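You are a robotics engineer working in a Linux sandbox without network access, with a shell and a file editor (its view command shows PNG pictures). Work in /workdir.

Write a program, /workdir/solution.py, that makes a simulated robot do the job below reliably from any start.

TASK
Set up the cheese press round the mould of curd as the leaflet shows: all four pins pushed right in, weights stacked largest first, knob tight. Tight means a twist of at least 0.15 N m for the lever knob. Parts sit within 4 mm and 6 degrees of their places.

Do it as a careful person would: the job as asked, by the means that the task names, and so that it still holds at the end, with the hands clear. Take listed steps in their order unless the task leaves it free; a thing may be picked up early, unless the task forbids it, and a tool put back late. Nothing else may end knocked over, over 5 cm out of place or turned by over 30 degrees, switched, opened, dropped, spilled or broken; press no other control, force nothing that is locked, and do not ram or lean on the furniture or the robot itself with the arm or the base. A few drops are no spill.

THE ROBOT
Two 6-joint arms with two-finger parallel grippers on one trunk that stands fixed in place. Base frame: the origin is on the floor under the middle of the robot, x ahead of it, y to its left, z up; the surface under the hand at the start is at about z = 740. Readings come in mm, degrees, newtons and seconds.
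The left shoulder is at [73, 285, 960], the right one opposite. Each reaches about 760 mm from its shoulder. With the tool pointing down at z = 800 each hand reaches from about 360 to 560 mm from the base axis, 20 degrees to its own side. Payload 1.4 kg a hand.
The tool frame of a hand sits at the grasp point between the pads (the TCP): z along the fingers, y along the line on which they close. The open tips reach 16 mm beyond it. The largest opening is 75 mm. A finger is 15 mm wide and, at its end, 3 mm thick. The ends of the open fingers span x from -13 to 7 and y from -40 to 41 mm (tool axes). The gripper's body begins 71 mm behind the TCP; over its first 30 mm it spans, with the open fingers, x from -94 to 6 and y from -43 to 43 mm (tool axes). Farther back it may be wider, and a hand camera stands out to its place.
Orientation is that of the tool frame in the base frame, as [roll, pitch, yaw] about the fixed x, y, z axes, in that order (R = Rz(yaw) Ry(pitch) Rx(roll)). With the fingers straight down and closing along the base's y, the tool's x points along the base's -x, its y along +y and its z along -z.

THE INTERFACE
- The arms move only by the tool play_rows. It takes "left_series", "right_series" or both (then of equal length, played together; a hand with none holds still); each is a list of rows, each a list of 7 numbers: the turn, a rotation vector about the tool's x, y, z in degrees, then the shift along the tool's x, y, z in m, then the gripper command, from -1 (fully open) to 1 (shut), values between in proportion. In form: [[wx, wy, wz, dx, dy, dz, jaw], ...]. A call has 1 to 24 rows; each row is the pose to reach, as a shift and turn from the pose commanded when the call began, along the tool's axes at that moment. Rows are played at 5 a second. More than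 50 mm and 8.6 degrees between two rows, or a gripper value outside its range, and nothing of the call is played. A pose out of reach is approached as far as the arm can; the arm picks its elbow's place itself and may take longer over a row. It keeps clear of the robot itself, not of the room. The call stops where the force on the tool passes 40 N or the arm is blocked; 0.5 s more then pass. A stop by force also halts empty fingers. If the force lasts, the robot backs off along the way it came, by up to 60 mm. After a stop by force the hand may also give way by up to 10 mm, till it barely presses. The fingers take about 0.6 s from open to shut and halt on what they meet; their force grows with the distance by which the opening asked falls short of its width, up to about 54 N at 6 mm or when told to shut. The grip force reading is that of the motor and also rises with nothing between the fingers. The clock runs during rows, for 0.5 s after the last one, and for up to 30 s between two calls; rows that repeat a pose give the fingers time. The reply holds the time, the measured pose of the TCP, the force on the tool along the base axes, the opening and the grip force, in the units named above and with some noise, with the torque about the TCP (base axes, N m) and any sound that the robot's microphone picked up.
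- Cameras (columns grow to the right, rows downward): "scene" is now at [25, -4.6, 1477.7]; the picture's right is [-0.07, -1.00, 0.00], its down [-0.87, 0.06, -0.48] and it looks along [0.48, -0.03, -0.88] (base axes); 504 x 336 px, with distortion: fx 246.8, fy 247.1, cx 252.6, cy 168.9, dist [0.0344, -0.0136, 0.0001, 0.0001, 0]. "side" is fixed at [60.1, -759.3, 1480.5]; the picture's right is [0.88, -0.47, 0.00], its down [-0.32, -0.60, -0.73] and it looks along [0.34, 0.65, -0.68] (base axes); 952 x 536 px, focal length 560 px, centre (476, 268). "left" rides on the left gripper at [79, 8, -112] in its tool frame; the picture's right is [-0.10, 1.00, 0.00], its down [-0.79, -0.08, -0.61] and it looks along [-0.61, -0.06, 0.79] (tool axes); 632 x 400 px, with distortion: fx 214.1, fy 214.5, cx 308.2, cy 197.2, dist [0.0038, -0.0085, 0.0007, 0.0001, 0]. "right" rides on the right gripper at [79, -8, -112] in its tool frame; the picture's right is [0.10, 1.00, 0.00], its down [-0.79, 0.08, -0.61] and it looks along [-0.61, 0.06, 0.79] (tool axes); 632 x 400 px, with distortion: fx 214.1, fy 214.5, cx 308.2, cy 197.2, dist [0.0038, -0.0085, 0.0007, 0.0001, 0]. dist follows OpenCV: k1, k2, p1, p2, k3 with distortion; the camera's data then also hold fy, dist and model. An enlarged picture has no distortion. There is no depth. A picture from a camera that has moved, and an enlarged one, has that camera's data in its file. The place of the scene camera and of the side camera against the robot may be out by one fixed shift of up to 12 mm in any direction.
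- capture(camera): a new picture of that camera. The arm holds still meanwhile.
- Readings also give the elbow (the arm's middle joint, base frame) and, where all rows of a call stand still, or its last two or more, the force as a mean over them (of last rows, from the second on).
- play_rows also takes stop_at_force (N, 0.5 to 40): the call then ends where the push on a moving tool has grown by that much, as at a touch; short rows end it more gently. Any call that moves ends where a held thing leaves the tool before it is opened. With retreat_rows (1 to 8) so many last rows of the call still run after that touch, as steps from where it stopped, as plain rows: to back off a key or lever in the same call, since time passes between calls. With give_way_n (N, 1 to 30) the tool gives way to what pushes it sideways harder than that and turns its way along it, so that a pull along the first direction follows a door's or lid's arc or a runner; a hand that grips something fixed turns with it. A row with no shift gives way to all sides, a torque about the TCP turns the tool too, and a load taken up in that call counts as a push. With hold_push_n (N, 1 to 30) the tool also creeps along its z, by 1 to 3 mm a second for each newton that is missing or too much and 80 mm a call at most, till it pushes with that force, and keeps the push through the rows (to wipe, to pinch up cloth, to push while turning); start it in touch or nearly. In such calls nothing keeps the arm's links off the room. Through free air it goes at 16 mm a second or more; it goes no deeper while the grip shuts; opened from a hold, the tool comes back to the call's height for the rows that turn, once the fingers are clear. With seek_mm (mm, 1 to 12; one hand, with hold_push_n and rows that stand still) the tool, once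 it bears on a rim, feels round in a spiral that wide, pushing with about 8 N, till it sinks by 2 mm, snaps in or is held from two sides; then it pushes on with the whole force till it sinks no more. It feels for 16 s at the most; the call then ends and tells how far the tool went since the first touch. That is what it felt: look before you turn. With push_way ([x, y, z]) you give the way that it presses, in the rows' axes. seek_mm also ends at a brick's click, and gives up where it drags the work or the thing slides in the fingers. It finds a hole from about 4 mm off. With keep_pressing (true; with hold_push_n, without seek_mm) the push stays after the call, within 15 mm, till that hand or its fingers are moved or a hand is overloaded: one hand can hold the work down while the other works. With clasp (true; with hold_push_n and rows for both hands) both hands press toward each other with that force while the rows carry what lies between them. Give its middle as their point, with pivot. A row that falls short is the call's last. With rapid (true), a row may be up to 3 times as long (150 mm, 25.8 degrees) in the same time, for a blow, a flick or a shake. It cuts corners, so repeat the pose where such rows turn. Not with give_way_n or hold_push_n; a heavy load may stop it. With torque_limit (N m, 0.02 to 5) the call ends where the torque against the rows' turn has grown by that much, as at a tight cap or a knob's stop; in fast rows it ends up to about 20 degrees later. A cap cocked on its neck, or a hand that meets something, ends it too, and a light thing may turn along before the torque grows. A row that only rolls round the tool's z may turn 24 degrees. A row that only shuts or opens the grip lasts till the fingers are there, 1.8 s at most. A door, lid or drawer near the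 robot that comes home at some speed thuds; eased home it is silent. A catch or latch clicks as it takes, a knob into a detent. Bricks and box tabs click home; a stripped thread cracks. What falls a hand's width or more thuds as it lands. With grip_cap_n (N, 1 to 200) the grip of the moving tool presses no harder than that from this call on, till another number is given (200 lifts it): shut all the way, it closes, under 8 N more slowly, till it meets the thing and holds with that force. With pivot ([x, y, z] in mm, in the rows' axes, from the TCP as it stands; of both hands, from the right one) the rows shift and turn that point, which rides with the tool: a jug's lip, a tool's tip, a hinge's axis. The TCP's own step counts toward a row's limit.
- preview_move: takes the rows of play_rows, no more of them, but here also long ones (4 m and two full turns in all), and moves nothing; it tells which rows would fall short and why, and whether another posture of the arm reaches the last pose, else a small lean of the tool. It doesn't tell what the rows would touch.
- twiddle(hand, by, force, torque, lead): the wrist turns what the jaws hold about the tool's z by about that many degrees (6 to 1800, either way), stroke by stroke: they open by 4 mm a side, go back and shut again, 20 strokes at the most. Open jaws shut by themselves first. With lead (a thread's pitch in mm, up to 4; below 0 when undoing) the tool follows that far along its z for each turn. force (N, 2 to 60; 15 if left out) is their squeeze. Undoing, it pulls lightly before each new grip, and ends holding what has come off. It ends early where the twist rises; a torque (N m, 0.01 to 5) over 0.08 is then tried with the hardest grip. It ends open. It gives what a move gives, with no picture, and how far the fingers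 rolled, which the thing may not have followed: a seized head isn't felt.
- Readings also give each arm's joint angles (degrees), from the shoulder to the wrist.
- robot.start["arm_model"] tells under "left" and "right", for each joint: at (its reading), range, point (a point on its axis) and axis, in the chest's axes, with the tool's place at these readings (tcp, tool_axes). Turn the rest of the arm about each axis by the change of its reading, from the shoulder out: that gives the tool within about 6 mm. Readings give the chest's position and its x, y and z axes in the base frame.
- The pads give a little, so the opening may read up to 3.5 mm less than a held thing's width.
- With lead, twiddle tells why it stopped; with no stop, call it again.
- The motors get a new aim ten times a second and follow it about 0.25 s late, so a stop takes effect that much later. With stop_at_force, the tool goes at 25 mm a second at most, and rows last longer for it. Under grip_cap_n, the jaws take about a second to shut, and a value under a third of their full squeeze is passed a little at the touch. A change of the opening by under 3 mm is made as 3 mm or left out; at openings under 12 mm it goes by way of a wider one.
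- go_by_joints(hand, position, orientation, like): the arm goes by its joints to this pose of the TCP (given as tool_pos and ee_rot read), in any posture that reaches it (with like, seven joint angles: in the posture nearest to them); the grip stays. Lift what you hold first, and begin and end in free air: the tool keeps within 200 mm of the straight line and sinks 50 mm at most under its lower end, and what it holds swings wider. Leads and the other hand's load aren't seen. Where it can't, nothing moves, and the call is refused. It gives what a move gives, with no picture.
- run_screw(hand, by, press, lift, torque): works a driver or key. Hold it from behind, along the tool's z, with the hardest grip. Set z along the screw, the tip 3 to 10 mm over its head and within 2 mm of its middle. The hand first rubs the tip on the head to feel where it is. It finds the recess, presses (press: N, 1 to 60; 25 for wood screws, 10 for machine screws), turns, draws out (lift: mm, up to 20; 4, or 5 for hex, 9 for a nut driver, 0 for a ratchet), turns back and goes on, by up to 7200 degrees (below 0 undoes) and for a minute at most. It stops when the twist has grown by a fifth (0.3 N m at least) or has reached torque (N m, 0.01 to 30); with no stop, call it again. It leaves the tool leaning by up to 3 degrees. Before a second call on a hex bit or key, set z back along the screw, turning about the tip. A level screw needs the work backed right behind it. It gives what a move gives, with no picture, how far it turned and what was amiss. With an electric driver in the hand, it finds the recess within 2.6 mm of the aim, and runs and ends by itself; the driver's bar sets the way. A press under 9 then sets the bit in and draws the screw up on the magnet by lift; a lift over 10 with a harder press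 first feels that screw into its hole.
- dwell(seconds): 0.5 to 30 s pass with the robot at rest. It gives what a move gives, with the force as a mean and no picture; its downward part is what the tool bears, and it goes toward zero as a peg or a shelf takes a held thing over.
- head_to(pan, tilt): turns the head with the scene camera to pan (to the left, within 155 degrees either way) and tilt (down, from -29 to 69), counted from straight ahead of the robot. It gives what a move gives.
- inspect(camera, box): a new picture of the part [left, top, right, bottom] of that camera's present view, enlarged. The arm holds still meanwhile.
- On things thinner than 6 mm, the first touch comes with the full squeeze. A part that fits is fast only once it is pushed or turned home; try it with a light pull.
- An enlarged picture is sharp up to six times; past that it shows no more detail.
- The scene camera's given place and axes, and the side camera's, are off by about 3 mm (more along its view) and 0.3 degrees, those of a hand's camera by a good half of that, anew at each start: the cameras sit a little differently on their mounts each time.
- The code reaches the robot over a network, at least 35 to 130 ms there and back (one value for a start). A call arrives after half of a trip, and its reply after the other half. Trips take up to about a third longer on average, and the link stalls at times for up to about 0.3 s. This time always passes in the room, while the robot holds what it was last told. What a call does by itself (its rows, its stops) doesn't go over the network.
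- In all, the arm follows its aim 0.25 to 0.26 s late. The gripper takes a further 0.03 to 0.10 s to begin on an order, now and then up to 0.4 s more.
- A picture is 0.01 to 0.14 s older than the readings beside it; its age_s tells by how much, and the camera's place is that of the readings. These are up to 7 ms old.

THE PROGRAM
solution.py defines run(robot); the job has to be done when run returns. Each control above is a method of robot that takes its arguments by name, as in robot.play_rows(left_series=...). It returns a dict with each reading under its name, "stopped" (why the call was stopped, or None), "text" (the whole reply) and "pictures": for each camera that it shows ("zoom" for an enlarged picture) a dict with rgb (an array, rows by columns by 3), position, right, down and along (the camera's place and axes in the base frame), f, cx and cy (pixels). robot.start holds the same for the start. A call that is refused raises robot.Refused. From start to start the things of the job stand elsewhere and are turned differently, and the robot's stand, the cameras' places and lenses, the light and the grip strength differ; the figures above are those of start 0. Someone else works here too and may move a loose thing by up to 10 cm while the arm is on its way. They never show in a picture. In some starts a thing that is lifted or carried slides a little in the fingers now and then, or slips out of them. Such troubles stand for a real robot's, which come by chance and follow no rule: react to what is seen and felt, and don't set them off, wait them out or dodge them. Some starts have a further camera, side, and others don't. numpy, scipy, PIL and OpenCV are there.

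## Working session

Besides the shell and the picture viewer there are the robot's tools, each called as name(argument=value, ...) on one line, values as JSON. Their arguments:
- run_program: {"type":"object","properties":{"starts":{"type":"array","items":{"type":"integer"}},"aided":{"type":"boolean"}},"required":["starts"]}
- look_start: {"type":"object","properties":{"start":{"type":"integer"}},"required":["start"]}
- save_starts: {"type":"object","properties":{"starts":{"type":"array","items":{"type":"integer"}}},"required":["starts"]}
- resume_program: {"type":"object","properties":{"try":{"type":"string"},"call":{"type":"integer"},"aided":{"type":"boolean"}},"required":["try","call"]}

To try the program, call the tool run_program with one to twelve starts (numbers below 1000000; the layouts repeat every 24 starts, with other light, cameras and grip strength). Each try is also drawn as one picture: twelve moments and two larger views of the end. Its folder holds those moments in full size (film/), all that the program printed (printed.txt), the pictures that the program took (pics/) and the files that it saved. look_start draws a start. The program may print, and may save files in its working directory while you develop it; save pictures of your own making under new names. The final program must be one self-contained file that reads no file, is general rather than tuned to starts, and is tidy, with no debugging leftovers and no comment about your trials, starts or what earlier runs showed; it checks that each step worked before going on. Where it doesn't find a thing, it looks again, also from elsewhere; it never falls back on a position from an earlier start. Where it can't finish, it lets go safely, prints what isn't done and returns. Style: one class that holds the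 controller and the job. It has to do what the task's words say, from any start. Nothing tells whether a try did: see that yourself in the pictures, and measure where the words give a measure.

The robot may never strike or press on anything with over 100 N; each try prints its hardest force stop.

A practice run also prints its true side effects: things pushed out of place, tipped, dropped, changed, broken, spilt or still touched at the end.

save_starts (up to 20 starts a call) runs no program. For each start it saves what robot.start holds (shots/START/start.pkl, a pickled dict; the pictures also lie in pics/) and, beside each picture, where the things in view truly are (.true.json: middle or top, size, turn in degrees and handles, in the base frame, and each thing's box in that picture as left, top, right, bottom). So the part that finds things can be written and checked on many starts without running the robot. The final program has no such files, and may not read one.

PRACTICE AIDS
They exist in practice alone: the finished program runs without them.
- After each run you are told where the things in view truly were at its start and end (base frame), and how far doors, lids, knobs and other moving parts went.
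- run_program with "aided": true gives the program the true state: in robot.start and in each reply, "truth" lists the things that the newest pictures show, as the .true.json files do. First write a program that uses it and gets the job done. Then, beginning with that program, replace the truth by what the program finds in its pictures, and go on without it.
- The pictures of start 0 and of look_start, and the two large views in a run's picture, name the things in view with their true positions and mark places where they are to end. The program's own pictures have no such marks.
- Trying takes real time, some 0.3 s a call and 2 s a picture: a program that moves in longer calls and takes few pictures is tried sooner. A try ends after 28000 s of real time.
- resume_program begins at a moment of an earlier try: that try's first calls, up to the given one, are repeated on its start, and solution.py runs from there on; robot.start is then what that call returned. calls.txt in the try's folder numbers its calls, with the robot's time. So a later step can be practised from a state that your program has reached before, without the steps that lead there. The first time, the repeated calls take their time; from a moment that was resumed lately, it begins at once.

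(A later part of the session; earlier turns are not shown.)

```bash
cd /workdir && cat src/c_vision.py src/d_arm.py
```

```text
# --------------------------------------------------------------------------------------------- vision

FEATURES = np.array([[0.25, 0.25, 0.25], [0.7, 0.0, -0.7], [-0.5, 1.0, -0.5]])


def contrast_table():
    """For each pair of colours, the way in which the features must change from one to the other, if known."""
    values = np.array(list(COLOURS.values()), float)
    change = values[None] - values[:, None]
    dark = np.arange(len(values)) == COLOUR["black"]
    change[..., 0] *= np.where(dark[None] | dark[:, None], 1.0, 0.15)
    return np.where(np.linalg.norm(change, axis=-1, keepdims=True) > 0.3, unit(change), 0.0)


CONTRAST = contrast_table()


def make_view(picture):
    rgb = picture["rgb"].astype(np.float32)
    axes = Rotation.from_matrix(np.c_[picture["right"], picture["down"], picture["along"]]).as_matrix()
    return Record(pose=pose(picture["position"], axes), rgb=rgb, size=np.array(rgb.shape[1::-1]), slopes={},
                  focal=np.array([picture["f"], picture.get("fy", picture["f"])]),
                  middle=np.array([picture["cx"], picture["cy"]]) - 0.5, bend=picture.get("dist", np.zeros(5)))


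def project(view, points):
    """Pixels and depths of points."""
    local = carry(inverse(view.pose), points)
    flat = np.clip(local[..., :2] / np.maximum(local[..., 2:], 1.0), -2, 2)
    square = np.minimum((flat ** 2).sum(-1, keepdims=True), 3.4)
    flat = flat * (1 + view.bend[0] * square + view.bend[1] * square ** 2) \
        + 2 * flat * (flat @ view.bend[[3, 2]])[..., None] + square * view.bend[[3, 2]]
    return flat * view.focal + view.middle, local[..., 2]


def zoom_box(view, points, least):
    """The part of a view that shows the points, no smaller than a share of it."""
    pixels = project(view, points)[0]
    low, high = pixels.min(0), pixels.max(0)
    half = view.size / 2 * np.clip(((high - low + 16) / view.size).max(), least, 1)
    middle = np.clip((low + high) / 2, half, view.size - half)
    return [int(value) for value in np.r_[middle - half, middle + half]]


def slopes(view, blur):
    """The picture's slopes along its columns and rows, in features and relative to its brightness."""
    if blur not in view.slopes:
        smooth = cv2.GaussianBlur(view.rgb, (0, 0), blur)
        level = cv2.GaussianBlur(view.rgb.mean(2), (0, 0), 2.5 * blur)[..., None] + 25
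        features = smooth @ FEATURES.T.astype(np.float32)
        view.slopes[blur] = [cv2.Sobel(features, cv2.CV_32F, *way) * (blur + 0.5) * 0.3 / level
                             for way in ((1, 0), (0, 1))]
    return view.slopes[blur]


def response(view, edges, pixels, blur):
    """How strongly the picture shows each edge at each of its pixels (edges by trials by 2)."""
    grid = pixels.astype(np.float32)
    across, down = [cv2.remap(image, grid, None, cv2.INTER_LINEAR) for image in slopes(view, blur)]
    change = across * edges.normal[:, None, :1] + down * edges.normal[:, None, 1:]
    along = down * edges.normal[:, None, :1] - across * edges.normal[:, None, 1:]
    known = edges.contrast.any(1)[:, None]
    strength = np.where(known, (change * edges.contrast[:, None]).sum(2), 0.7 * np.linalg.norm(change, axis=2))
    return np.maximum(strength - 0.5 * np.linalg.norm(along, axis=2), 0)


def visible_edges(view, things, screens, gap=3.0):
    """Points on the things' edges that the view should show, about gap pixels apart."""
    eye, rows = view.pose[:3, 3], []
    for index, thing in enumerate(things):
        sharp, own, tangents = outline(thing.form, carry(inverse(thing.pose), eye))
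        points, ways = carry(thing.pose, sharp), tangents @ thing.pose[:3, :3].T
        pixels, depth = project(view, points)
        length = np.linalg.norm(project(view, points + ways * thing.form.spacing)[0] - pixels, axis=1)
        keep = (depth > 20) & (pixels > 3).all(1) & (pixels < view.size - 4).all(1)
        keep &= (np.arange(len(own)) * 0.618 % 1 < length / gap) & (length * depth > 0.2 * view.focal[0])
        rows.append(np.c_[own, tangents, points, ways, depth, np.full(len(own), index)][keep])
    rows = np.vstack(rows)
    sight = rows[:, 6:9] - eye
    span = np.linalg.norm(sight, axis=1)
    aside = unit(np.cross(sight, rows[:, 9:12])) * (1.2 * rows[:, 12:13] / view.focal[0])
    reach, colour = cast([*things, *screens], eye, unit(np.vstack([sight, sight - aside, sight + aside])))
    reach, colour = reach.reshape(3, -1), colour.reshape(3, -1)
    keep = (reach[0] > span - 1.5 - 2.5 * np.sqrt(np.linalg.norm(aside, axis=1))) & (reach.min(0) > span - 15)
    edges = Record(own=rows[keep, :3], tangent=rows[keep, 3:6], owner=rows[keep, 13].astype(int),
                   contrast=CONTRAST[colour[1, keep], colour[2, keep]])
    place_edges(view, things, edges)
    return edges


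def place_edges(view, things, edges):
    poses = np.array([thing.pose for thing in things])[edges.owner]
    edges.point = np.einsum("nij,nj->ni", poses[:, :3, :3], edges.own) + poses[:, :3, 3]
    ways = np.einsum("nij,nj->ni", poses[:, :3, :3], edges.tangent)
    edges.pixel, edges.depth = project(view, edges.point)
    along = unit(project(view, edges.point + 0.3 * ways)[0] - edges.pixel)
    edges.normal = np.c_[-along[:, 1], along[:, 0]]


def freedom(members, centre, turns, shifts, axes=np.eye(3)):
    """Lets things or views move together; turns and shifts say how far that is likely, about or along each axis."""
    spread = np.diag(np.r_[np.broadcast_to(turns, 3), np.broadcast_to(shifts, 3)].astype(float))
    return Record(members=members, centre=np.array(centre, float),
                  modes=np.kron(np.eye(2), axes) @ spread[:, spread.any(0)])


def pixel_rates(view, things, edges, freedoms):
    """How the edges' pixels move with each mode of each freedom (edges by 2 by modes)."""
    local = carry(inverse(view.pose), edges.point)
    lens = np.zeros((len(local), 2, 3))
    lens[:, 0, 0], lens[:, 1, 1], lens[:, :, 2] = 1, 1, -local[:, :2] / local[:, 2:]
    lens = lens * (view.focal / local[:, 2:])[..., None] @ view.pose[:3, :3].T
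    blocks = []
    for free in freedoms:
        moves = np.array([any(item is member for member in free.members) for item in [*things, view]], float)
        arm = (edges.point - free.centre)[:, None]
        motion = np.cross(np.radians(free.modes[:3].T)[None], arm) + free.modes[3:].T
        blocks.append(lens @ motion.transpose(0, 2, 1) * (moves[edges.owner] - moves[-1])[:, None, None])
    return np.concatenate(blocks, axis=2)


def apply_step(freedoms, step):
    for free in freedoms:
        twist, step = free.modes @ step[:free.modes.shape[1]], step[free.modes.shape[1]:]
        motion = shifted(about(free.centre, twist[:3]), twist[3:])
        for member in free.members:
            member.pose = motion @ member.pose


def rough_step(view, things, screens, freedoms):
    """The move within the freedoms that lays the edges best on the picture, by ever narrower random trials."""
    edges = visible_edges(view, things, screens, gap=6.0)
    size = sum(free.modes.shape[1] for free in freedoms)
    keep = pixel_rates(view, things, edges, freedoms).any((1, 2))
    if keep.sum() < 8:
        return np.zeros(size)
    keep &= np.arange(len(keep)) * 0.382 % 1 < 260 / keep.sum()
    edges = Record(**{name: values[keep] for name, values in vars(edges).items()})
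    rates = pixel_rates(view, things, edges, freedoms).astype(np.float32)
    power, ways = np.linalg.eigh(np.einsum("nai,naj->ij", rates, rates) / len(rates))
    rng, trials = np.random.default_rng(0), np.zeros((1, size))
    for blur, count, reach in ((3.0, 1500, np.inf), (3.0, 500, 4.0), (1.5, 500, 2.5), (1.5, 400, 1.2)):
        spread = ways * np.minimum(reach / np.sqrt(np.maximum(power, 1e-9)), 1.2 if reach == np.inf else 0.5)
        fresh = trials[rng.integers(len(trials), size=count)] + rng.normal(size=(count, size)) @ spread.T
        trials = np.vstack([trials, fresh])
        strength = response(view, edges, edges.pixel[:, None] + (rates @ trials.T).transpose(0, 2, 1), blur)
        score = (strength / (strength + 0.1)).mean(0) - 0.002 * (trials ** 2).sum(1)
        trials = trials[np.argsort(-score)[:12]]
    return trials[0]


def edge_peaks(view, edges, width):
    """The four likeliest places of each edge along its normal, with their weights."""
    offsets = np.arange(-width, width + 0.1, 0.5)
    strength = response(view, edges, edges.pixel[:, None] + offsets[:, None] * edges.normal[:, None], 0.7)
    before, here, after = strength[:, :-2], strength[:, 1:-1], strength[:, 2:]
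    weight = np.where((here > before) & (here >= after) & (here > 0.02), here ** 2 / (here ** 2 + 0.005), 0)
    place = offsets[1:-1] + 0.25 * (after - before) / np.maximum(2 * here - before - after, 1e-6)
    best = np.argsort(-weight, axis=1)[:, :4]
    return np.take_along_axis(place, best, 1), np.take_along_axis(weight, best, 1)


def fit(views, things, freedoms, screens=(), rough=0, widths=(8, 4, 2.5)):
    """Moves things and views within their freedoms till the edges lie on the pictures.

    The first few freedoms, as many as rough says, are searched widely one by one before all are refined together.
    Gives each thing the number of its edge points in view and the share of them that the pictures bear out,
    and returns the covariance of the modes.
    """
    size = sum(free.modes.shape[1] for free in freedoms)
    total, firmness = np.zeros(size), np.eye(size)
    for free, first in zip(freedoms[:rough], np.cumsum([0] + [free.modes.shape[1] for free in freedoms])):
        step = rough_step(views[0], things, screens, [free])
        apply_step([free], step)
        total[first:first + len(step)] = step
    for width in widths:
        seen = [(view, visible_edges(view, things, screens)) for view in views]
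        seen = [(view, edges) for view, edges in seen if len(edges.owner)]
        if not seen:
            for thing in things:
                thing.seen, thing.support = 0, 0.0
            return firmness
        rates = np.vstack([np.einsum("na,nai->ni", edges.normal, pixel_rates(view, things, edges, freedoms))
                           for view, edges in seen])
        place, weight = map(np.vstack, zip(*[edge_peaks(view, edges, width) for view, edges in seen]))
        step = np.zeros(size)
        for spread in np.geomspace(width / 2, max(width / 6, 0.6), 10):
            miss = place - (rates @ step)[:, None]
            share = weight * np.exp(-0.5 * (miss / spread) ** 2)
            share /= (share.sum(1, keepdims=True) + 0.15) * 4 * spread ** 2
            firmness = rates.T @ (rates * share.sum(1, keepdims=True)) + np.eye(size)
            step += np.linalg.solve(firmness, rates.T @ (share * miss).sum(1) - total - step)
        apply_step(freedoms, step)
        total += step
    owner = np.concatenate([edges.owner for _, edges in seen])
    borne = (weight * (np.abs(place - (rates @ step)[:, None]) < 1.0)).max(1)
    for index, thing in enumerate(things):
        thing.seen = int((owner == index).sum())
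        thing.support = borne[owner == index].sum() / max(thing.seen, 1)
    return np.linalg.inv(firmness)


# ----------------------------------------------------------------------------------------------- arms
# An arm's angles here: bearing, upper arm from upright, elbow, wrist pitch, wrist yaw, and roll.

STIFFNESS = np.radians([80, 80, 80, 10, 10, 10])  # N m for each degree that a joint is off its command
FRICTION = np.array([0.35, 1.3, 1.1, 1.05, 0.72, 0.6])  # how far a command must lead for the joint to move
PLAY = np.array([0.2, 0.17, 0.08, 0.08, 0.09, 0.07])  # how far a link trails its motor


def make_arm(name, model, chest):
    """An arm's dimensions and joint limits, from the robot's own model of it."""
    point, axis = np.array(model["point"]) + chest, np.array(model["axis"])
    tool = pose(np.array(model["tcp"]) + chest, Rotation.from_matrix(np.transpose(model["tool_axes"])).as_matrix())
    wrist = point[6] + axis[6] * ((point[5] - point[6]) @ axis[6])
    arm = Record(name=name, side=1 if name == "left" else -1, base=np.r_[point[0, :2], point[1, 2]],
                 links=np.r_[np.hypot(*(point[1] - point[0])[:2]),
                             np.linalg.norm(np.diff([point[1], point[3], point[4], wrist], axis=0), axis=1)],
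                 tip=-carry(inverse(tool), wrist) * [1, 0, 1])
    ranges = np.array(model["range"])
    pitches = ranges[[1, 3, 4]] + (angles_for(arm, tool)[1:4] - np.array(model["at"])[[1, 3, 4]])[:, None]
    arm.limits = np.vstack([[-120, 120], pitches, ranges[5:] - ranges[5:].mean(1, keepdims=True)])
    arm.limits[2, 0] = 12.0
    arm.faults = belief(np.r_[np.zeros(12), 0.07, 0.3, 0.3, np.zeros(6)],
                        np.r_[np.full(6, 0.2), 0.6, 1.0, 1.5, 1.3, 1.5, 1.2, 0.07, 0.35, 0.5, 5, 5, 2, 2, 2, 2])
    arm.drag = belief(np.r_[np.zeros(6), FRICTION, 0], np.r_[np.full(6, 0.4), 0.25 * FRICTION, 0])  # sag, friction, kg
    return arm


def angles_for(arm, tools):
    """The joint angles that give tool poses; not numbers where a pose is too far off."""
    tools = np.asarray(tools)
    wrist = tools[..., :3, 3] - tools[..., :3, :3] @ arm.tip - arm.base
    swing = np.arctan2(wrist[..., 1], wrist[..., 0])
    out = np.stack([np.cos(swing), np.sin(swing), 0 * swing], -1)
    across, ahead = np.cross(Z, out), tools[..., :3, 2]
    pitch = np.arctan2((ahead * out).sum(-1), ahead[..., 2]) % (2 * np.pi)
    yaw = np.arcsin(np.clip((ahead * across).sum(-1), -1, 1))
    under = out * np.cos(pitch)[..., None] - Z * np.sin(pitch)[..., None]
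    roll = np.arctan2(-(under * tools[..., :3, 1]).sum(-1), (under * tools[..., :3, 0]).sum(-1))
    offset, upper, fore, link = arm.links
    far = np.hypot(wrist[..., 0], wrist[..., 1]) - offset - link * np.sin(pitch)
    high = wrist[..., 2] - link * np.cos(pitch)
    cosine = (far ** 2 + high ** 2 - upper ** 2 - fore ** 2) / (2 * upper * fore)
    elbow = np.arccos(np.where(np.abs(cosine) <= 1, cosine, np.nan))
    lean = np.arctan2(far, high) - np.arctan2(fore * np.sin(elbow), upper + fore * np.cos(elbow))
    return np.degrees(np.stack([swing, lean, elbow, pitch - lean - elbow, yaw, roll], -1))


def chain(arm, angles):
    """The tool poses at joint angles, with a point on each joint's axis and that axis."""
    q = np.radians(angles)[..., None]
    out = np.cos(q[..., 0, :]) * X + np.sin(q[..., 0, :]) * Y
    across, points = np.cross(Z, out), [arm.base + 0 * out, arm.base + arm.links[0] * out]
    for k in (1, 2, 3):
        pitch = q[..., 1:k + 1, :].sum(-2)
        link = np.sin(pitch) * out + np.cos(pitch) * Z
        points.append(points[-1] + arm.links[k] * link)
    under = np.cross(across, link)
    ahead = np.cos(q[..., 4, :]) * link + np.sin(q[..., 4, :]) * across
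    x_axis = np.cos(q[..., 5, :]) * under + np.sin(q[..., 5, :]) * np.cross(ahead, under)
    tools = np.zeros(out.shape[:-1] + (4, 4))
    tools[..., :3, :3] = np.stack([x_axis, np.cross(ahead, x_axis), ahead], -1)
    tools[..., :3, 3], tools[..., 3, 3] = points[-1] + tools[..., :3, :3] @ arm.tip, 1
    return tools, np.stack([*points, points[-1]], -2), np.stack([Z + 0 * out, across, across, across, -under, ahead], -2)


def tool_at(arm, angles):
    return chain(arm, angles)[0]


def joint_rates(arm, angles):
    """The tool's turn and shift for a degree of each joint (6 by 6)."""
    tools, points, axes = chain(arm, angles)
    return np.concatenate([axes, np.radians(np.cross(axes, tools[..., None, :3, 3] - points))], -1).swapaxes(-1, -2)


def torques(arm, angles, force, point):
    """The joint torques (N m) that balance a force at a point of the tool."""
    tools, points, axes = chain(arm, angles)
    return np.cross(axes, (tools[..., :3, :] @ np.r_[point, 1])[..., None, :] - points) @ force / 1000


def fault_rates(arm, angles, mass, centre):
    """How far the joints truly stand from their readings for a unit of each fault (6 by 21).

    The faults: offsets that hold near the present posture, lasting offsets, the give of three joints under
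    load, and shifts of the base and of the tool.
    """
    tools, points, axes = chain(arm, angles)
    load = torques(arm, angles, -9.81 * Z * mass, centre) - [0, 6.5, 4.5, 0.5, 0, 0]
    for joint, weight in ((2, 12.0), (3, 5.0), (4, 14.0)):
        lever = np.cross(axes[..., :joint, :], points[..., joint:joint + 1, :] - points[..., :joint, :])
        load[..., :joint] -= lever[..., 2] * weight / 1000
    shifts = np.linalg.inv(joint_rates(arm, angles))[..., 3:]
    same = np.broadcast_to(np.eye(6), shifts.shape[:-1] + (6,))
    return np.concatenate([same, same, (same * load[..., None])[..., 1:4], shifts, shifts @ tools[..., :3, :3]], -1)


def belief(mean, spread):
    return Record(mean=np.array(mean, float), cov=np.diag(np.square(spread, dtype=float)))


def loosen(state, spread, first=0):
    span = np.arange(first, first + len(spread))
    state.cov[span, span] += np.square(spread)


def leeway(arm, angles):
    """How far the joint that is nearest to a limit is from it."""
    return np.nan_to_num(np.minimum(angles - arm.limits[:, 0], arm.limits[:, 1] - angles), nan=-99).min(-1)


def aim(position, heading, tilt):
    """A tool pose with its jaws level, its fingers tilted from straight down toward the heading."""
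    return pose(position, turn(Z * heading) @ turn(-Y * tilt) @ np.diag([-1.0, 1.0, -1.0]))
```

```bash
cd /workdir && cat src/e_plan.py src/f_search.py
```

```text
# ------------------------------------------------------------------------------------------- planning

PAD = np.array([1.0, 0.0, 12.0])  # the point of the tool that is put on the line where the pads meet a part
HOVER = 55.0
ROUND = ("pan", "mould", "follower", "plunger", "knob", *WEIGHTS)
PIN_ALONG_Y = turn(Z * 90)


def hand_spheres(arm, opening):
    """Spheres (centre and radius) that cover a hand, its wrist and its camera, with more room the farther back."""
    rows = [(x, y, -86, 18) for x in (-77, -55, -33, -11) for y in (-26, 0, 26)]
    rows += [(-44, 0, -125, 33), (-44, 0, -166, 38), (87, 8 * arm.side, -122, 20)]
    rows += [(x, x * arm.side / 11, -120, 8) for x in (0, 20, 40, 60)]
    for z in (14.7, 11.5, 8, 4, 0, -5, -11, -18, -27, -38, -50, -62):
        low, radius = np.interp(z, FINGER[:, 0], FINGER[:, 1]), np.interp(z, FINGER[:, 0], FINGER[:, 2]) / 2
        rows += [(x, side * (opening / 2 + radius), z, radius)
                 for x in np.linspace(low + radius, 6 - radius, 4) for side in (-1, 1)]
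    rows = np.array(rows, float)
    rows[:, 3] += 0.04 * (16 - rows[:, 2])
    return rows


def part_spheres(form, place):
    """Points that outline a part at a pose, as spheres without size."""
    points = np.vstack(form.edges[:, :3])
    _, first = np.unique(np.round(points / max(form.radius / 8, 6)), axis=0, return_index=True)
    return np.c_[carry(place, points[first]), np.zeros(len(first))]


def gaps_between(things, centres, radii, reach=30.0):
    """The least gap between each set of spheres and the things, up to reach."""
    points, radii = centres.reshape(-1, 3).T.copy(), np.broadcast_to(radii, centres.shape[:-1]).ravel()
    gaps, low, high = np.full(len(radii), reach), points.min(1), points.max(1)
    for thing in things:
        form, middle, back = thing.form, carry(thing.pose, thing.form.centre), inverse(thing.pose)
        if np.linalg.norm(middle - np.clip(middle, low, high)) < form.radius + radii.max() + reach:
            local = back[:3, :3] @ points + back[:3, 3:]
            outside = np.maximum(form.low[:, None] - local, local - form.high[:, None]).max(0)
            near = np.flatnonzero(outside - radii < gaps)
            if len(near):
                gaps[near] = np.minimum(gaps[near], distance(form, local[:, near].T) - radii[near])
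    return gaps.reshape(centres.shape[:-1]).min(-1)


def room_for(arm, angles, spheres, things):
    """The least gap that an arm keeps from the things, the table and its own upper arm, at each set of angles."""
    tools, joints, axes = chain(arm, angles)
    centres = tools[:, :3, :3] @ spheres[:, :3].T + tools[:, :3, 3:]
    upper, offsets = joints[:, 2] - joints[:, 1], centres - joints[:, 1, :, None]
    along = np.clip(upper[:, None] @ offsets / arm.links[1] ** 2, 0, 1)
    own = (np.linalg.norm(offsets - along * upper[..., None], axis=1) - spheres[:, 3] - 50).min(1)
    forearm = [joints[:, 2] + share * (joints[:, 3] - joints[:, 2]) for share in (0.4, 0.7, 1.0)]
    centres = np.concatenate([centres, np.stack([*forearm, joints[:, 4] + 55 * axes[:, 4]], 2)], 2).swapaxes(1, 2)
    radii = np.r_[spheres[:, 3], 50, 50, 50, 46]
    return np.min([own, (centres[..., 2] - TABLE - radii).min(1), gaps_between(things, centres, radii)], 0)


def strain(arm, angles):
    """A cost for postures near joint limits, a straight elbow or a folded wrist; endless beyond them."""
    spare, angles = leeway(arm, angles), np.nan_to_num(angles)
    return np.where(spare < 5, np.inf, 8 / np.maximum(spare - 3, 1) + (np.maximum(55 - angles[..., 2], 0) / 22) ** 2
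                    + (angles[..., 4] / 55) ** 4)


def rate(arm, tools, ways, lengths, openings, things):
    """The cost of each tool pose for a hand that backs straight away from it, against its way, by the lengths."""
    spheres = np.unique(np.vstack([hand_spheres(arm, opening) for opening in np.atleast_1d(openings)]), axis=0)
    tools = np.repeat(tools[:, None], len(lengths), 1)
    tools[..., :3, 3] -= np.reshape(ways, (-1, 1, 3)) * np.array(lengths, float)[:, None]
    angles = angles_for(arm, tools)
    cost = strain(arm, angles).max(1)
    for k in range(len(lengths)):
        fine = np.flatnonzero(cost < np.inf)
        if len(fine):
            _, first, same = np.unique(angles[fine, k].round(1), axis=0, return_index=True, return_inverse=True)
            room = room_for(arm, angles[fine[first], k], spheres, things)[same.ravel()]
            cost[fine] += np.where(room < 1, np.inf, (2.0 if k else 1.0) / np.maximum(room, 1))
    return cost


def grasps_of(part):
    """The ways to take a part as it lies: tool poses in its axes, with the widths, the opening and their costs."""
    kind, around, tilts = part.kind, range(0, 360, 15), range(-20, 51, 5)
    if kind in ("pan", "mould"):
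        radius, heights = (56.5, (8, 11)) if kind == "pan" else (40.5, (50,))
        spots = [(turn(Z * heading) @ Y * radius * side + Z * height, heading, 3, (height - heights[0]) / 4)
                 for heading in around for side in (-1, 1) for height in heights]
        opening = 30
    elif kind in ("bar", "lever"):
        width, tilts = 50 if kind == "bar" else 16, range(-45, 51, 5)
        spots = [((x, 0, height), heading, width, abs(x) / 25 + height / 8)
                 for x in (-30, -15, 0, 15, 30) for heading in (0, 180) for height in (4, 8)]
        opening = width + 22
    elif kind == "frame":
        spots = [((x, 0, height), heading, 42 if heading % 180 == 0 else 24, (x < 0) * 3 + (heading % 180 == 0))
                 for x in POSTS for height in (85, 115) for heading in (90, 270, 0, 180)]
        spots += [((x, 0, 190), heading, 30, (x < 0) * 3 + 1.5) for x in POSTS for heading in (0, 180)]
        opening, tilts = 70, range(0, 81, 10)
    elif kind == "pin":
        head = carry(part.pose, (-30, 0, 0))
        spots, opening = [(np.r_[head[:2], TABLE + 2.5], bearing(part.pose[:, 0]) + k, 16, 0) for k in (0, 180)], 32
    else:
        width, height = dict(follower=(34, 24), plunger=(20, 55), knob=(30.5, 15)).get(kind) or (2 * WEIGHTS[kind], 2.5)
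        around = range(0, 360, 60) if kind == "knob" else around
        spots, opening = [((0, 0, height), heading, width, 0) for heading in around], min(width + 22, 75)
    rows = [(aim(np.add(low, Z * (4 * np.cos(np.radians(tilt)) + 5 * abs(np.sin(np.radians(tilt))))), heading, tilt)
             @ pose(-PAD), width, cost + (0 if kind == "frame" else ((tilt - 20) / 35) ** 2))
            for low, heading, width, cost in spots for tilt in tilts]
    tools, widths, costs = map(np.array, zip(*rows))
    return Record(tools=inverse(part.pose) @ tools if kind == "pin" else tools, widths=widths, costs=costs,
                  opening=opening)


def seat(goals, way=-Z, depth=0.0):
    """A place for a part: the poses that will do, the way in, and how far before its end the part meets a rim."""
    return Record(goals=np.array(goals), way=np.array(way, float), depth=depth)


def alike(kind, place):
    """The poses of a part that look the same as this one."""
    period = 15 if kind in ROUND else 180 if kind == "bar" else 360
    return [place @ upright((0, 0, 0), yaw) for yaw in range(0, 360, period)]


def leg_costs(arm, grasps, target, things, openings, wanted=True):
    """For each grasp, the least cost of coming to a seat with it and leaving, and the goal that gives it."""
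    costs = np.full((len(target.goals), len(grasps.tools)), np.inf)
    wanted = np.broadcast_to(wanted, costs.shape)
    if wanted.any():
        lengths = (0, target.depth / 2 + 10, target.depth + 25)
        costs[wanted] = rate(arm, (target.goals[:, None] @ grasps.tools)[wanted], target.way, lengths, openings, things)
    return costs.min(0), costs.argmin(0)


def pick_costs(arm, part, grasps, things):
    return grasps.costs + leg_costs(arm, grasps, seat([part.pose], depth=HOVER - 25), [*things, part], grasps.opening)[0]


def best_carry(arms, part, target, things):
    """The cheapest arm and grasp that take a part from where it lies to a seat, or None."""
    grasps, best = grasps_of(part), None
    for arm in arms:
        picks = pick_costs(arm, part, grasps, things)
        places, goals = leg_costs(arm, grasps, target, things, grasps.widths[0] + np.array([0, 12]), picks < np.inf)
        k = (picks + places).argmin()
        if picks[k] + places[k] < (best.cost if best else np.inf):
            best = Record(arm=arm, cost=picks[k] + places[k], grasp=grasps.tools[k], way=-Z, width=grasps.widths[k],
                          opening=grasps.opening, goal=target.goals[goals[k]])
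    return best


def copy_at(thing, place):
    return Record(**{**vars(thing), "pose": place})


def free_spots(part, things, on_table):
    """Poses in which a part can lie on the table with room about it."""
    yaws = [0] if part.kind in ROUND else range(-90, 90 if part.kind == "bar" else 270, 30)
    spots = np.array([resting(part.kind, (x, y), yaw)
                      for x in range(240, 620, 30) for y in range(-690, 700, 30) for yaw in yaws])
    points = np.einsum("nij,mj->nmi", spots[:, :3, :3], part_spheres(part.form, pose())[:, :3]) + spots[:, None, :3, 3]
    fine = on_table(points).all(1)
    return spots[fine][gaps_between(things, points[fine], 0.0, 40.0) > 32]


def best_relay(arms, part, target, things, spots, later=None):
    """The cheapest carry to a spot from which the part can go on to its seat, among the things as they are later."""
    laid, later = copy_at(part, resting(part.kind, (0, 0), 0)), later or things
    first, second = grasps_of(part), grasps_of(laid)
    there, onward = np.full((2, len(spots)), np.inf)
    for arm in arms:
        seats = leg_costs(arm, second, target, later, second.widths[0] + np.array([0, 12]))[0] if target else 0
        for total, grasps, costs in ((there, first, pick_costs(arm, part, first, things)),
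                                     (onward, second, second.costs + seats)):
            for k in np.flatnonzero(costs < costs.min() + 2.5):
                np.minimum(total, costs[k] + strain(arm, angles_for(arm, spots @ grasps.tools[k])), out=total)
    guess = there + onward + np.linalg.norm(spots[:, :3, 3] - part.pose[:3, 3], axis=1) / 500
    best = None
    for _ in range(25):
        k = guess.argmin()
        if guess[k] >= (best.cost - 1.0 if best else np.inf):
            break
        plan = best_carry(arms, part, seat(alike(part.kind, spots[k])), things)
        rest = plan and best_carry(arms, copy_at(part, spots[k]), target or seat([spots[k]]), later)
        if rest and plan.cost + rest.cost < (best.cost if best else np.inf):
            best, plan.cost = plan, plan.cost + rest.cost
        guess += 0.6 * (np.linalg.norm(spots[:, :3, 3] - spots[k, :3, 3], axis=1) < 50)
        guess[k] = np.inf
    return best


def frame_ways(start, stand):
    """Lists of poses that take the frame to its stand: it is shifted first if it has to be turned round."""
    yaw = bearing(start[:, 0])
    change, shift = wrap(bearing(stand[:, 0]) - yaw), stand[:3, 3] - start[:3, 3]
    shares = np.linspace(0, 1, int(np.linalg.norm(shift) / 20) + 2)
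    if abs(change) < 45:
        return [np.array([upright(start[:3, 3] + share * shift, yaw + share * change) for share in shares])]
    return [np.array([upright(start[:3, 3] + share * shift, yaw) for share in shares]
                     + [upright(stand[:3, 3], yaw + angle) for angle in np.linspace(0, total, int(abs(total) / 8) + 2)[1:]])
            for total in (change, change - 360 * np.sign(change)) if abs(total) < 215]


def frame_gaps(places, thing):
    """How near the frame's base comes to a thing at each of its places."""
    base = np.array([(x, y, 8) for x in np.linspace(-160, 160, 17) for y in np.linspace(-75, 75, 9)])
    return gaps_between([thing], np.einsum("nij,mj->nmi", places[:, :3, :3], base) + places[:, None, :3, 3], 0.0, 40.0)


def best_stand(arms, frame, things):
    """Where the frame should stand for the hands to reach all of it, at little cost in clearing the way."""
    stands = np.array([frame.pose] + [upright((x, y, TABLE), yaw) for x in range(385, 480, 15)
                                      for y in range(-120, 280, 15) for yaw in range(-120, -59, 10)])
    needs = [[aim((AXIS, 0, 255), heading, tilt) for heading in (0, 180) for tilt in (28, 35, 42)]] * 3
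    needs += [[aim((x, -95, z + 5), 90, tilt) for tilt in (32, 42)] for x, z in HOLES]
    needs += [[aim((120, 0, 305), heading, tilt) for heading in range(0, 181, 30) for tilt in (25, 35)]] * 2
    cost = sum(np.min([strain(arm, angles_for(arm, stands[:, None] @ tools)).min(1) for arm in arms], 0) for tools in needs)
    cost += np.r_[0, 2 + np.linalg.norm(stands[1:, :3, 3] - frame.pose[:3, 3], axis=1) / 200]
    cost += np.abs(wrap(np.degrees(np.arctan2(stands[:, 1, 0], stands[:, 0, 0])) + 90)) / 40
    best = Record(cost=np.inf)
    for k in np.argsort(cost):
        if cost[k] >= best.cost:
            break
        way = np.vstack(frame_ways(frame.pose, stands[k]))
        gaps = [(thing, frame_gaps(way, thing)) for thing in things]
        blocking = [thing for thing, gap in gaps if gap.min() < min(18, gap[0] - 1) or gap[-1] < min(28, gap[0] - 1)]
        total = cost[k] + sum(50 if thing.kind in ("rack", "pin", "leaflet", "robot") else 1.2 for thing in blocking)
        if total < best.cost:
            best = Record(cost=total, pose=stands[k], way=way, blocking=blocking)
    return best


def best_haul(arms, frame, stand, things):
    """The arm and grasp that take the frame farthest toward its stand, with the poses that it goes through."""
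    grasps, best = grasps_of(frame), None
    picks = frame.pose @ grasps.tools
    for arm, way in itertools.product(arms, frame_ways(frame.pose, stand)):
        costs = grasps.costs + rate(arm, picks, picks[:, :3, 2], (0, 20, HOVER + 20), grasps.opening, [*things, frame])
        for k in np.flatnonzero(costs < np.inf):
            tools = way @ grasps.tools[k]
            along = rate(arm, tools, tools[:, :3, 2], (0, HOVER), grasps.opening, things)
            angles = angles_for(arm, tools)
            along[leeway(arm, angles - [0, 4, 3, 11, 0, 0]) < 2] = np.inf
            along = np.maximum.accumulate(along)
            left = len(way) - 1 - np.arange(len(way))
            total = costs[k] + along + 4 * (left > 0) + 0.5 * left
            total[:min(3, len(way) - 1)] = np.inf
            if total.min() < (best.cost if best else np.inf):
                best = Record(arm=arm, cost=total.min(), grasp=grasps.tools[k], way=picks[k, :3, 2], width=grasps.widths[k],
                              opening=grasps.opening, places=way[:total.argmin() + 1])
    return best


def seat_of(name, parts):
    """Where the leaflet puts a part."""
    frame, lever = parts["frame"].pose, parts["lever"].pose
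    if name.startswith("pin"):
        x, z = HOLES[int(name[3:])]
        face = -25 if z < 170 else -15
        return seat([frame @ pose((x, face + 21.3, z), PIN_ALONG_Y)], frame[:3, 1], 56.3)
    if name in WEIGHTS or name == "knob":
        height = LEVER_HEIGHT + 12 * [*WEIGHTS, "knob"].index(name)
        return seat(alike(name, lever @ pose((SPINDLE, 0, height))), -lever[:3, 2], 82 - height)
    parent, offset, depth = dict(
        pan=("frame", (AXIS, 0, BASE_TOP), 9), mould=("pan", (0, 0, 3.5), 5), follower=("mould", (0, 0, 41.5), 28.5),
        bar=("frame", (AXIS, 0, SHOULDER), POST_TOP - SHOULDER), plunger=("frame", (AXIS, 0, 105), 47),
        lever=("frame", (POSTS[0] - PIVOT, 0, 179), POST_TOP - 179))[name]
    return seat(alike(name, parts[parent].pose @ pose(offset)), -Z, depth)


def resting(kind, position, yaw):
    """The pose in which a part is laid on the table."""
    place = upright((*position[:2], TABLE), yaw)
    return place @ pose(Z * 6.4, turn(Y * 4.3)) if kind == "pin" else place


def line(arm, start, end, step=12.0):
    """Joint angles that take the tool straight from one pose to another."""
    length, angle = apart(start, end)
    count = int(max(length / step, angle * 3 / step)) + 1
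    return angles_for(arm, np.array([between(start, end, k / count) for k in range(1, count + 1)]))


def marks(arm, angles):
    """Three points that ride with the tool and tell how far it moves."""
    return tool_at(arm, angles)[..., :3, :] @ np.array([(0, 0, 0, 1), (0, 0, -250, 1), (200, 0, 0, 1)]).T


def spread_out(arm, corners, step):
    """Joint angles along straight lines through corners, with the tool moving by about step from one to the next."""
    dense = np.vstack([np.linspace(a, b, 30, endpoint=False) for a, b in zip(corners, corners[1:])] + [corners[-1]])
    gone = np.r_[0, np.cumsum(np.linalg.norm(np.diff(marks(arm, dense), axis=0), axis=1).max(1) + 1e-6)]
    stops = np.linspace(0, gone[-1], int(gone[-1] / step) + 2)
    return np.array([np.interp(stops, gone, column) for column in dense.T]).T


def route(arm, start, goal, spheres, things, level=None):
    """Corners of a free way between two postures, or None; level is a direction of the tool to keep upward."""
    ends = np.array([start, goal])
    tight = room_for(arm, ends, spheres, things)

    def crowding(angles):
        away = np.linalg.norm(marks(arm, angles)[:, None] - marks(arm, ends), axis=2).max(2)
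        room, wanted = room_for(arm, angles, spheres, things), (tight - 1.5 + 0.15 * away).min(1)
        tipped = level is not None and tool_at(arm, angles)[:, 2, :3] @ level < np.cos(np.radians(15))
        return np.where((room < np.minimum(wanted, 10)) | tipped, np.inf, np.maximum(np.minimum(wanted, 24) - room, 0))

    rng, count = np.random.default_rng(0), 300
    tools = tool_at(arm, start + np.clip(rng.uniform(-1, 2, (count, 1)), 0, 1) * (goal - start))
    rise = rng.uniform(0, 1, (count, 1)) ** 1.5 * np.maximum(1150 - tools[:, 2:3, 3], 80)
    inward = (arm.base - tools[:, :3, 3]) * (1, 1, 0) * rng.uniform(-0.1, 0.45, (count, 1)) * np.minimum(rise / 80, 1)
    back = tools[:, :3, 2] * np.maximum(rng.uniform(-200, 130, (count, 1)), 0)
    tools[:, :3, 3] += rise * (Z + rng.normal(size=(count, 3)) * (0.2, 0.2, 0)) + inward - back
    nodes = angles_for(arm, tools) + rng.normal(size=(count, 6)) * rise / 50 * (level is None)
    nodes = nodes[leeway(arm, nodes) > 3]
    nodes = np.vstack([ends, nodes[crowding(nodes) < 1][:70]]) if len(nodes) else ends
    costs = np.linalg.norm((nodes[:, None] - nodes) * (2, 2, 2, 1, 1, 0.5), axis=2) + 10
    tried = set()
    while len(tried) < 400:
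        before, way = dijkstra(costs, indices=0, return_predecessors=True)[1], [1]
        while way[0] > 0:
            way.insert(0, before[way[0]])
        if way[0] < 0:
            break
        fresh = {(min(pair), max(pair)) for pair in zip(way, way[1:])} - tried
        if not fresh:
            return nodes[way]
        for i, j in fresh:
            costs[i, j] = costs[j, i] = costs[i, j] + 6 * crowding(spread_out(arm, nodes[[i, j]], 22)).max()
        tried |= fresh
    return None


# ------------------------------------------------------------------------------------------ searching

WORK_AREA, CELL = np.array([(130, -830), (900, 830)]), 3.0


def in_view(view, points, margin=0):
    pixels, depth = project(view, points)
    return (depth > 20) & (pixels > margin).all(-1) & (pixels < view.size - 1 - margin).all(-1)


def within(lines, points, margin):
    return (points[..., :2] @ lines[:, :2].T + lines[:, 2]).max(-1) < -margin


def grid(area, height):
    xs, ys = np.meshgrid(*[np.arange(low, high, CELL) for low, high in area.T], indexing="ij")
    return np.stack([xs, ys, 0 * xs + TABLE + height], -1)


def colour_shares(view):
    """For each pixel, how well it goes with each colour."""
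    if not hasattr(view, "shares"):
        features = np.log(cv2.GaussianBlur(view.rgb, (0, 0), 0.7) + 10) @ FEATURES.T.astype(np.float32)
        points = grid(np.array([(250, -600), (650, 600)]), 0)[::4, ::4]
        columns, rows = project(view, points[in_view(view, points)])[0].astype(int).T
        samples = features[rows, columns]
        blue = samples[(samples[:, 1] < -0.1) & (samples[:, 0] > 3.2)]
        features -= np.median(blue, 0) if len(blue) > 50 else (3.76, -0.26, 0)
        view.shares = []
        for mean in np.array(list(COLOURS.values()), np.float32):
            spread = np.float32([0.27, 0.075, 0.03]) + np.abs(mean) * np.float32([0, 0.12, 0.2])
            seen, hue = features / spread, mean[1:] / spread[1:]
            depth = np.clip(seen[..., 1:] @ hue / (hue @ hue + 1e-6), 0.9, 1.6 if abs(mean[2]) > 0.3 else 1.15)
            miss = (seen[..., 0] - mean[0] / spread[0]) ** 2 + ((seen[..., 1:] - depth[..., None] * hue) ** 2).sum(-1)
            share = np.exp(-0.25 * miss)
            view.shares.append(share ** 2 / (share + view.shares[0] + 1e-3) if view.shares else share)
    return view.shares


def covered(view, things):
    """The pixels that the things take up."""
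    mask = np.zeros(view.size[::-1], np.uint8)
    for thing in things:
        for piece in thing.form.pieces:
            corners = piece.corners if piece.planes is not None else carry(piece.frame, [
                (piece.radius * np.cos(a), piece.radius * np.sin(a), z) for a in np.arange(16) * np.pi / 8 for z in piece.span])
            pixels, depth = project(view, carry(thing.pose, corners))
            if depth.min() > 5:
                cv2.fillConvexPoly(mask, cv2.convexHull(pixels.round().astype(np.int32)), 1)
    return cv2.dilate(mask, np.ones((3, 3))) > 0


def plan_view(views, masks, area, height, colour):
    """A colour's share over a level plane; later views go over earlier ones, and hidden places count little."""
    points, unknown = grid(area, height), 0.6 if colour == COLOUR["table"] else 0.1
    result = np.full(points.shape[:2], unknown / 2, np.float32)
    for view, mask in zip(views, masks):
        shares = np.where(mask, np.float32(unknown), colour_shares(view)[colour])
        found = cv2.remap(shares, project(view, points)[0].astype(np.float32), None, cv2.INTER_LINEAR)
        result = np.where(in_view(view, points), found, result)
    return result


def template(form, lie):
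    """Points over a shape as it lies and round it: their places, the shape's height there, colours and weights."""
    spacing = np.clip(form.radius / 16, 2.5, 12)
    xs = np.arange(-2 * form.radius - 14, 2 * form.radius + 14, spacing)
    points = np.stack(np.meshgrid(xs, xs, 0), -1).reshape(-1, 3)
    rays = unit(points - Z * 7500)
    reach, colours = cast([Record(form=form, pose=lie)], Z * (TABLE + 7500), rays)
    inside = reach < 1e4
    away, nearest = distance_transform_edt(~inside.reshape(len(xs), -1), spacing, return_indices=True)
    heights = (7500 + reach * rays[:, 2])[(nearest[0] * len(xs) + nearest[1]).ravel()]
    points[:, 2] = np.where(heights > 100, heights.round(-2), (heights / 6).round() * 6)
    rows = []
    for chosen, weight in ((inside, 0.6), ((away > 3) & (away < 6 + spacing), 0.4)):
        chosen = np.random.default_rng(0).permutation(np.flatnonzero(chosen))[:60]
        rows.append(np.c_[points[chosen], colours[chosen], np.full(len(chosen), weight / len(chosen))])
    return np.vstack(rows)


def likely_places(views, form, lie, yaws, known, table, area, count):
    """The poses at which a shape goes best with the pictures' colours, with their scores."""
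    rows, masks, layers = template(form, lie), [covered(view, known) for view in views], {}
    pad = int(np.hypot(rows[:, 0], rows[:, 1]).max() / CELL) + 2
    size = np.array(grid(area, 0).shape[:2])
    wider = np.array([area[0] - pad * CELL, area[0] + (size + pad) * CELL])
    allowed = within(table, grid(wider, 0), -10)
    for colour in np.unique(rows[:, 3]):
        low = plan_view(views, masks, wider, 0, int(colour))
        for height in np.unique(rows[rows[:, 3] == colour, 2]):
            high = plan_view(views, masks, wider, height, int(colour))
            layers[height, colour] = np.maximum(low, high) if colour == COLOUR["table"] else np.sqrt(low * high) * allowed
    best, turned = np.zeros(size, np.float32), np.zeros(size)
    for yaw in yaws:
        score = np.zeros(size, np.float32)
        cells = (rows[:, :3] @ turn(Z * yaw)[:2].T / CELL).round().astype(int) + pad
        for (i, j), (height, colour, weight) in zip(cells, rows[:, 2:]):
            score += np.float32(weight) * layers[height, colour][i:i + size[0], j:j + size[1]]
        turned[score > best] = yaw
        best = np.maximum(best, score)
    found = []
    for _ in range(count):
        i, j = np.unravel_index(best.argmax(), size)
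        found.append((best[i, j], upright(np.r_[area[0] + CELL * np.array([i, j]), 0], turned[i, j]) @ lie))
        cv2.circle(best, (int(j), int(i)), int(max(form.radius / 8, 14) / CELL), 0, -1)
    return found


def search(views, kind, known, table, area=WORK_AREA):
    """Looks for a thing on the table among the known ones; gives its likeliest pose and how sure that is."""
    form, best = SHAPES[kind], Record(score=0, pose=None)
    yaws = [0] if kind in ROUND else range(-30, 31, 3) if kind == "leaflet" else range(0, 360, 5 if form.radius > 60 else 15)
    places = likely_places(views, form, resting(kind, (0, 0), 0), yaws, known, table, area, 5)
    for share, place in places:
        if share < 0.75 * places[0][0] or best.score > share + 0.6:
            break
        for yaw in dict(knob=(0, 30), frame=(0, 180), lever=(0, 180)).get(kind, (0,)):
            thing = Record(form=form, pose=place @ upright((0, 0, 0), yaw))
            points = carry(thing.pose, list(itertools.product(*zip(form.low, form.high))))
            view = max(views, key=lambda v: (in_view(v, points).sum(), v.focal[0]))
            turns = 0 if kind in ROUND and kind != "knob" else min(500 / form.radius, 10)
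            fit([view], [thing], [freedom([thing], thing.pose[:3, 3], (0, 0, turns), (5, 5, 0))], known, 1, (4, 2.5))
            score = share + thing.support * min(thing.seen / 15, 1)
            if score > best.score:
                best = Record(score=score, pose=thing.pose, share=share)
    return best


def table_outline(views):
    """The lines that bound the part of the table that the pictures show."""
    masks = [np.zeros(view.size[::-1], bool) for view in views]
    blue = (plan_view(views, masks, WORK_AREA, 0, COLOUR["table"]) > 0.5).astype(np.uint8)
    _, labels, stats, _ = cv2.connectedComponentsWithStats(cv2.morphologyEx(blue, cv2.MORPH_OPEN, np.ones((5, 5))))
    large = 1 + np.flatnonzero(stats[1:, cv2.CC_STAT_AREA] > 2000)
    return ConvexHull(WORK_AREA[0] + CELL * np.argwhere(np.isin(labels, large))).equations


def strangers(views, known, table):
    """Tall obstacles over the large patches of the table that neither show its colour nor are explained."""
    points, masks = grid(WORK_AREA, 0), [covered(view, known) for view in views]
    odd = (plan_view(views, masks, WORK_AREA, 0, COLOUR["table"]) < 0.02) & within(table, points, 10)
    count, labels = cv2.connectedComponents(cv2.morphologyEx(odd.astype(np.uint8), cv2.MORPH_OPEN, np.ones((9, 9))))
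    patches = [points[labels == k] for k in range(1, count) if (labels == k).sum() * CELL ** 2 > 2500]
    rims = [cv2.boxPoints(cv2.minAreaRect(patch[:, :2].astype(np.float32))).round() for patch in patches]
    return [Record(kind="stranger", pose=pose(), form=shape(
        [hull([(*corner, z) for corner in rim for z in (TABLE, TABLE + 280)])], spacing=500)) for rim in rims]
```

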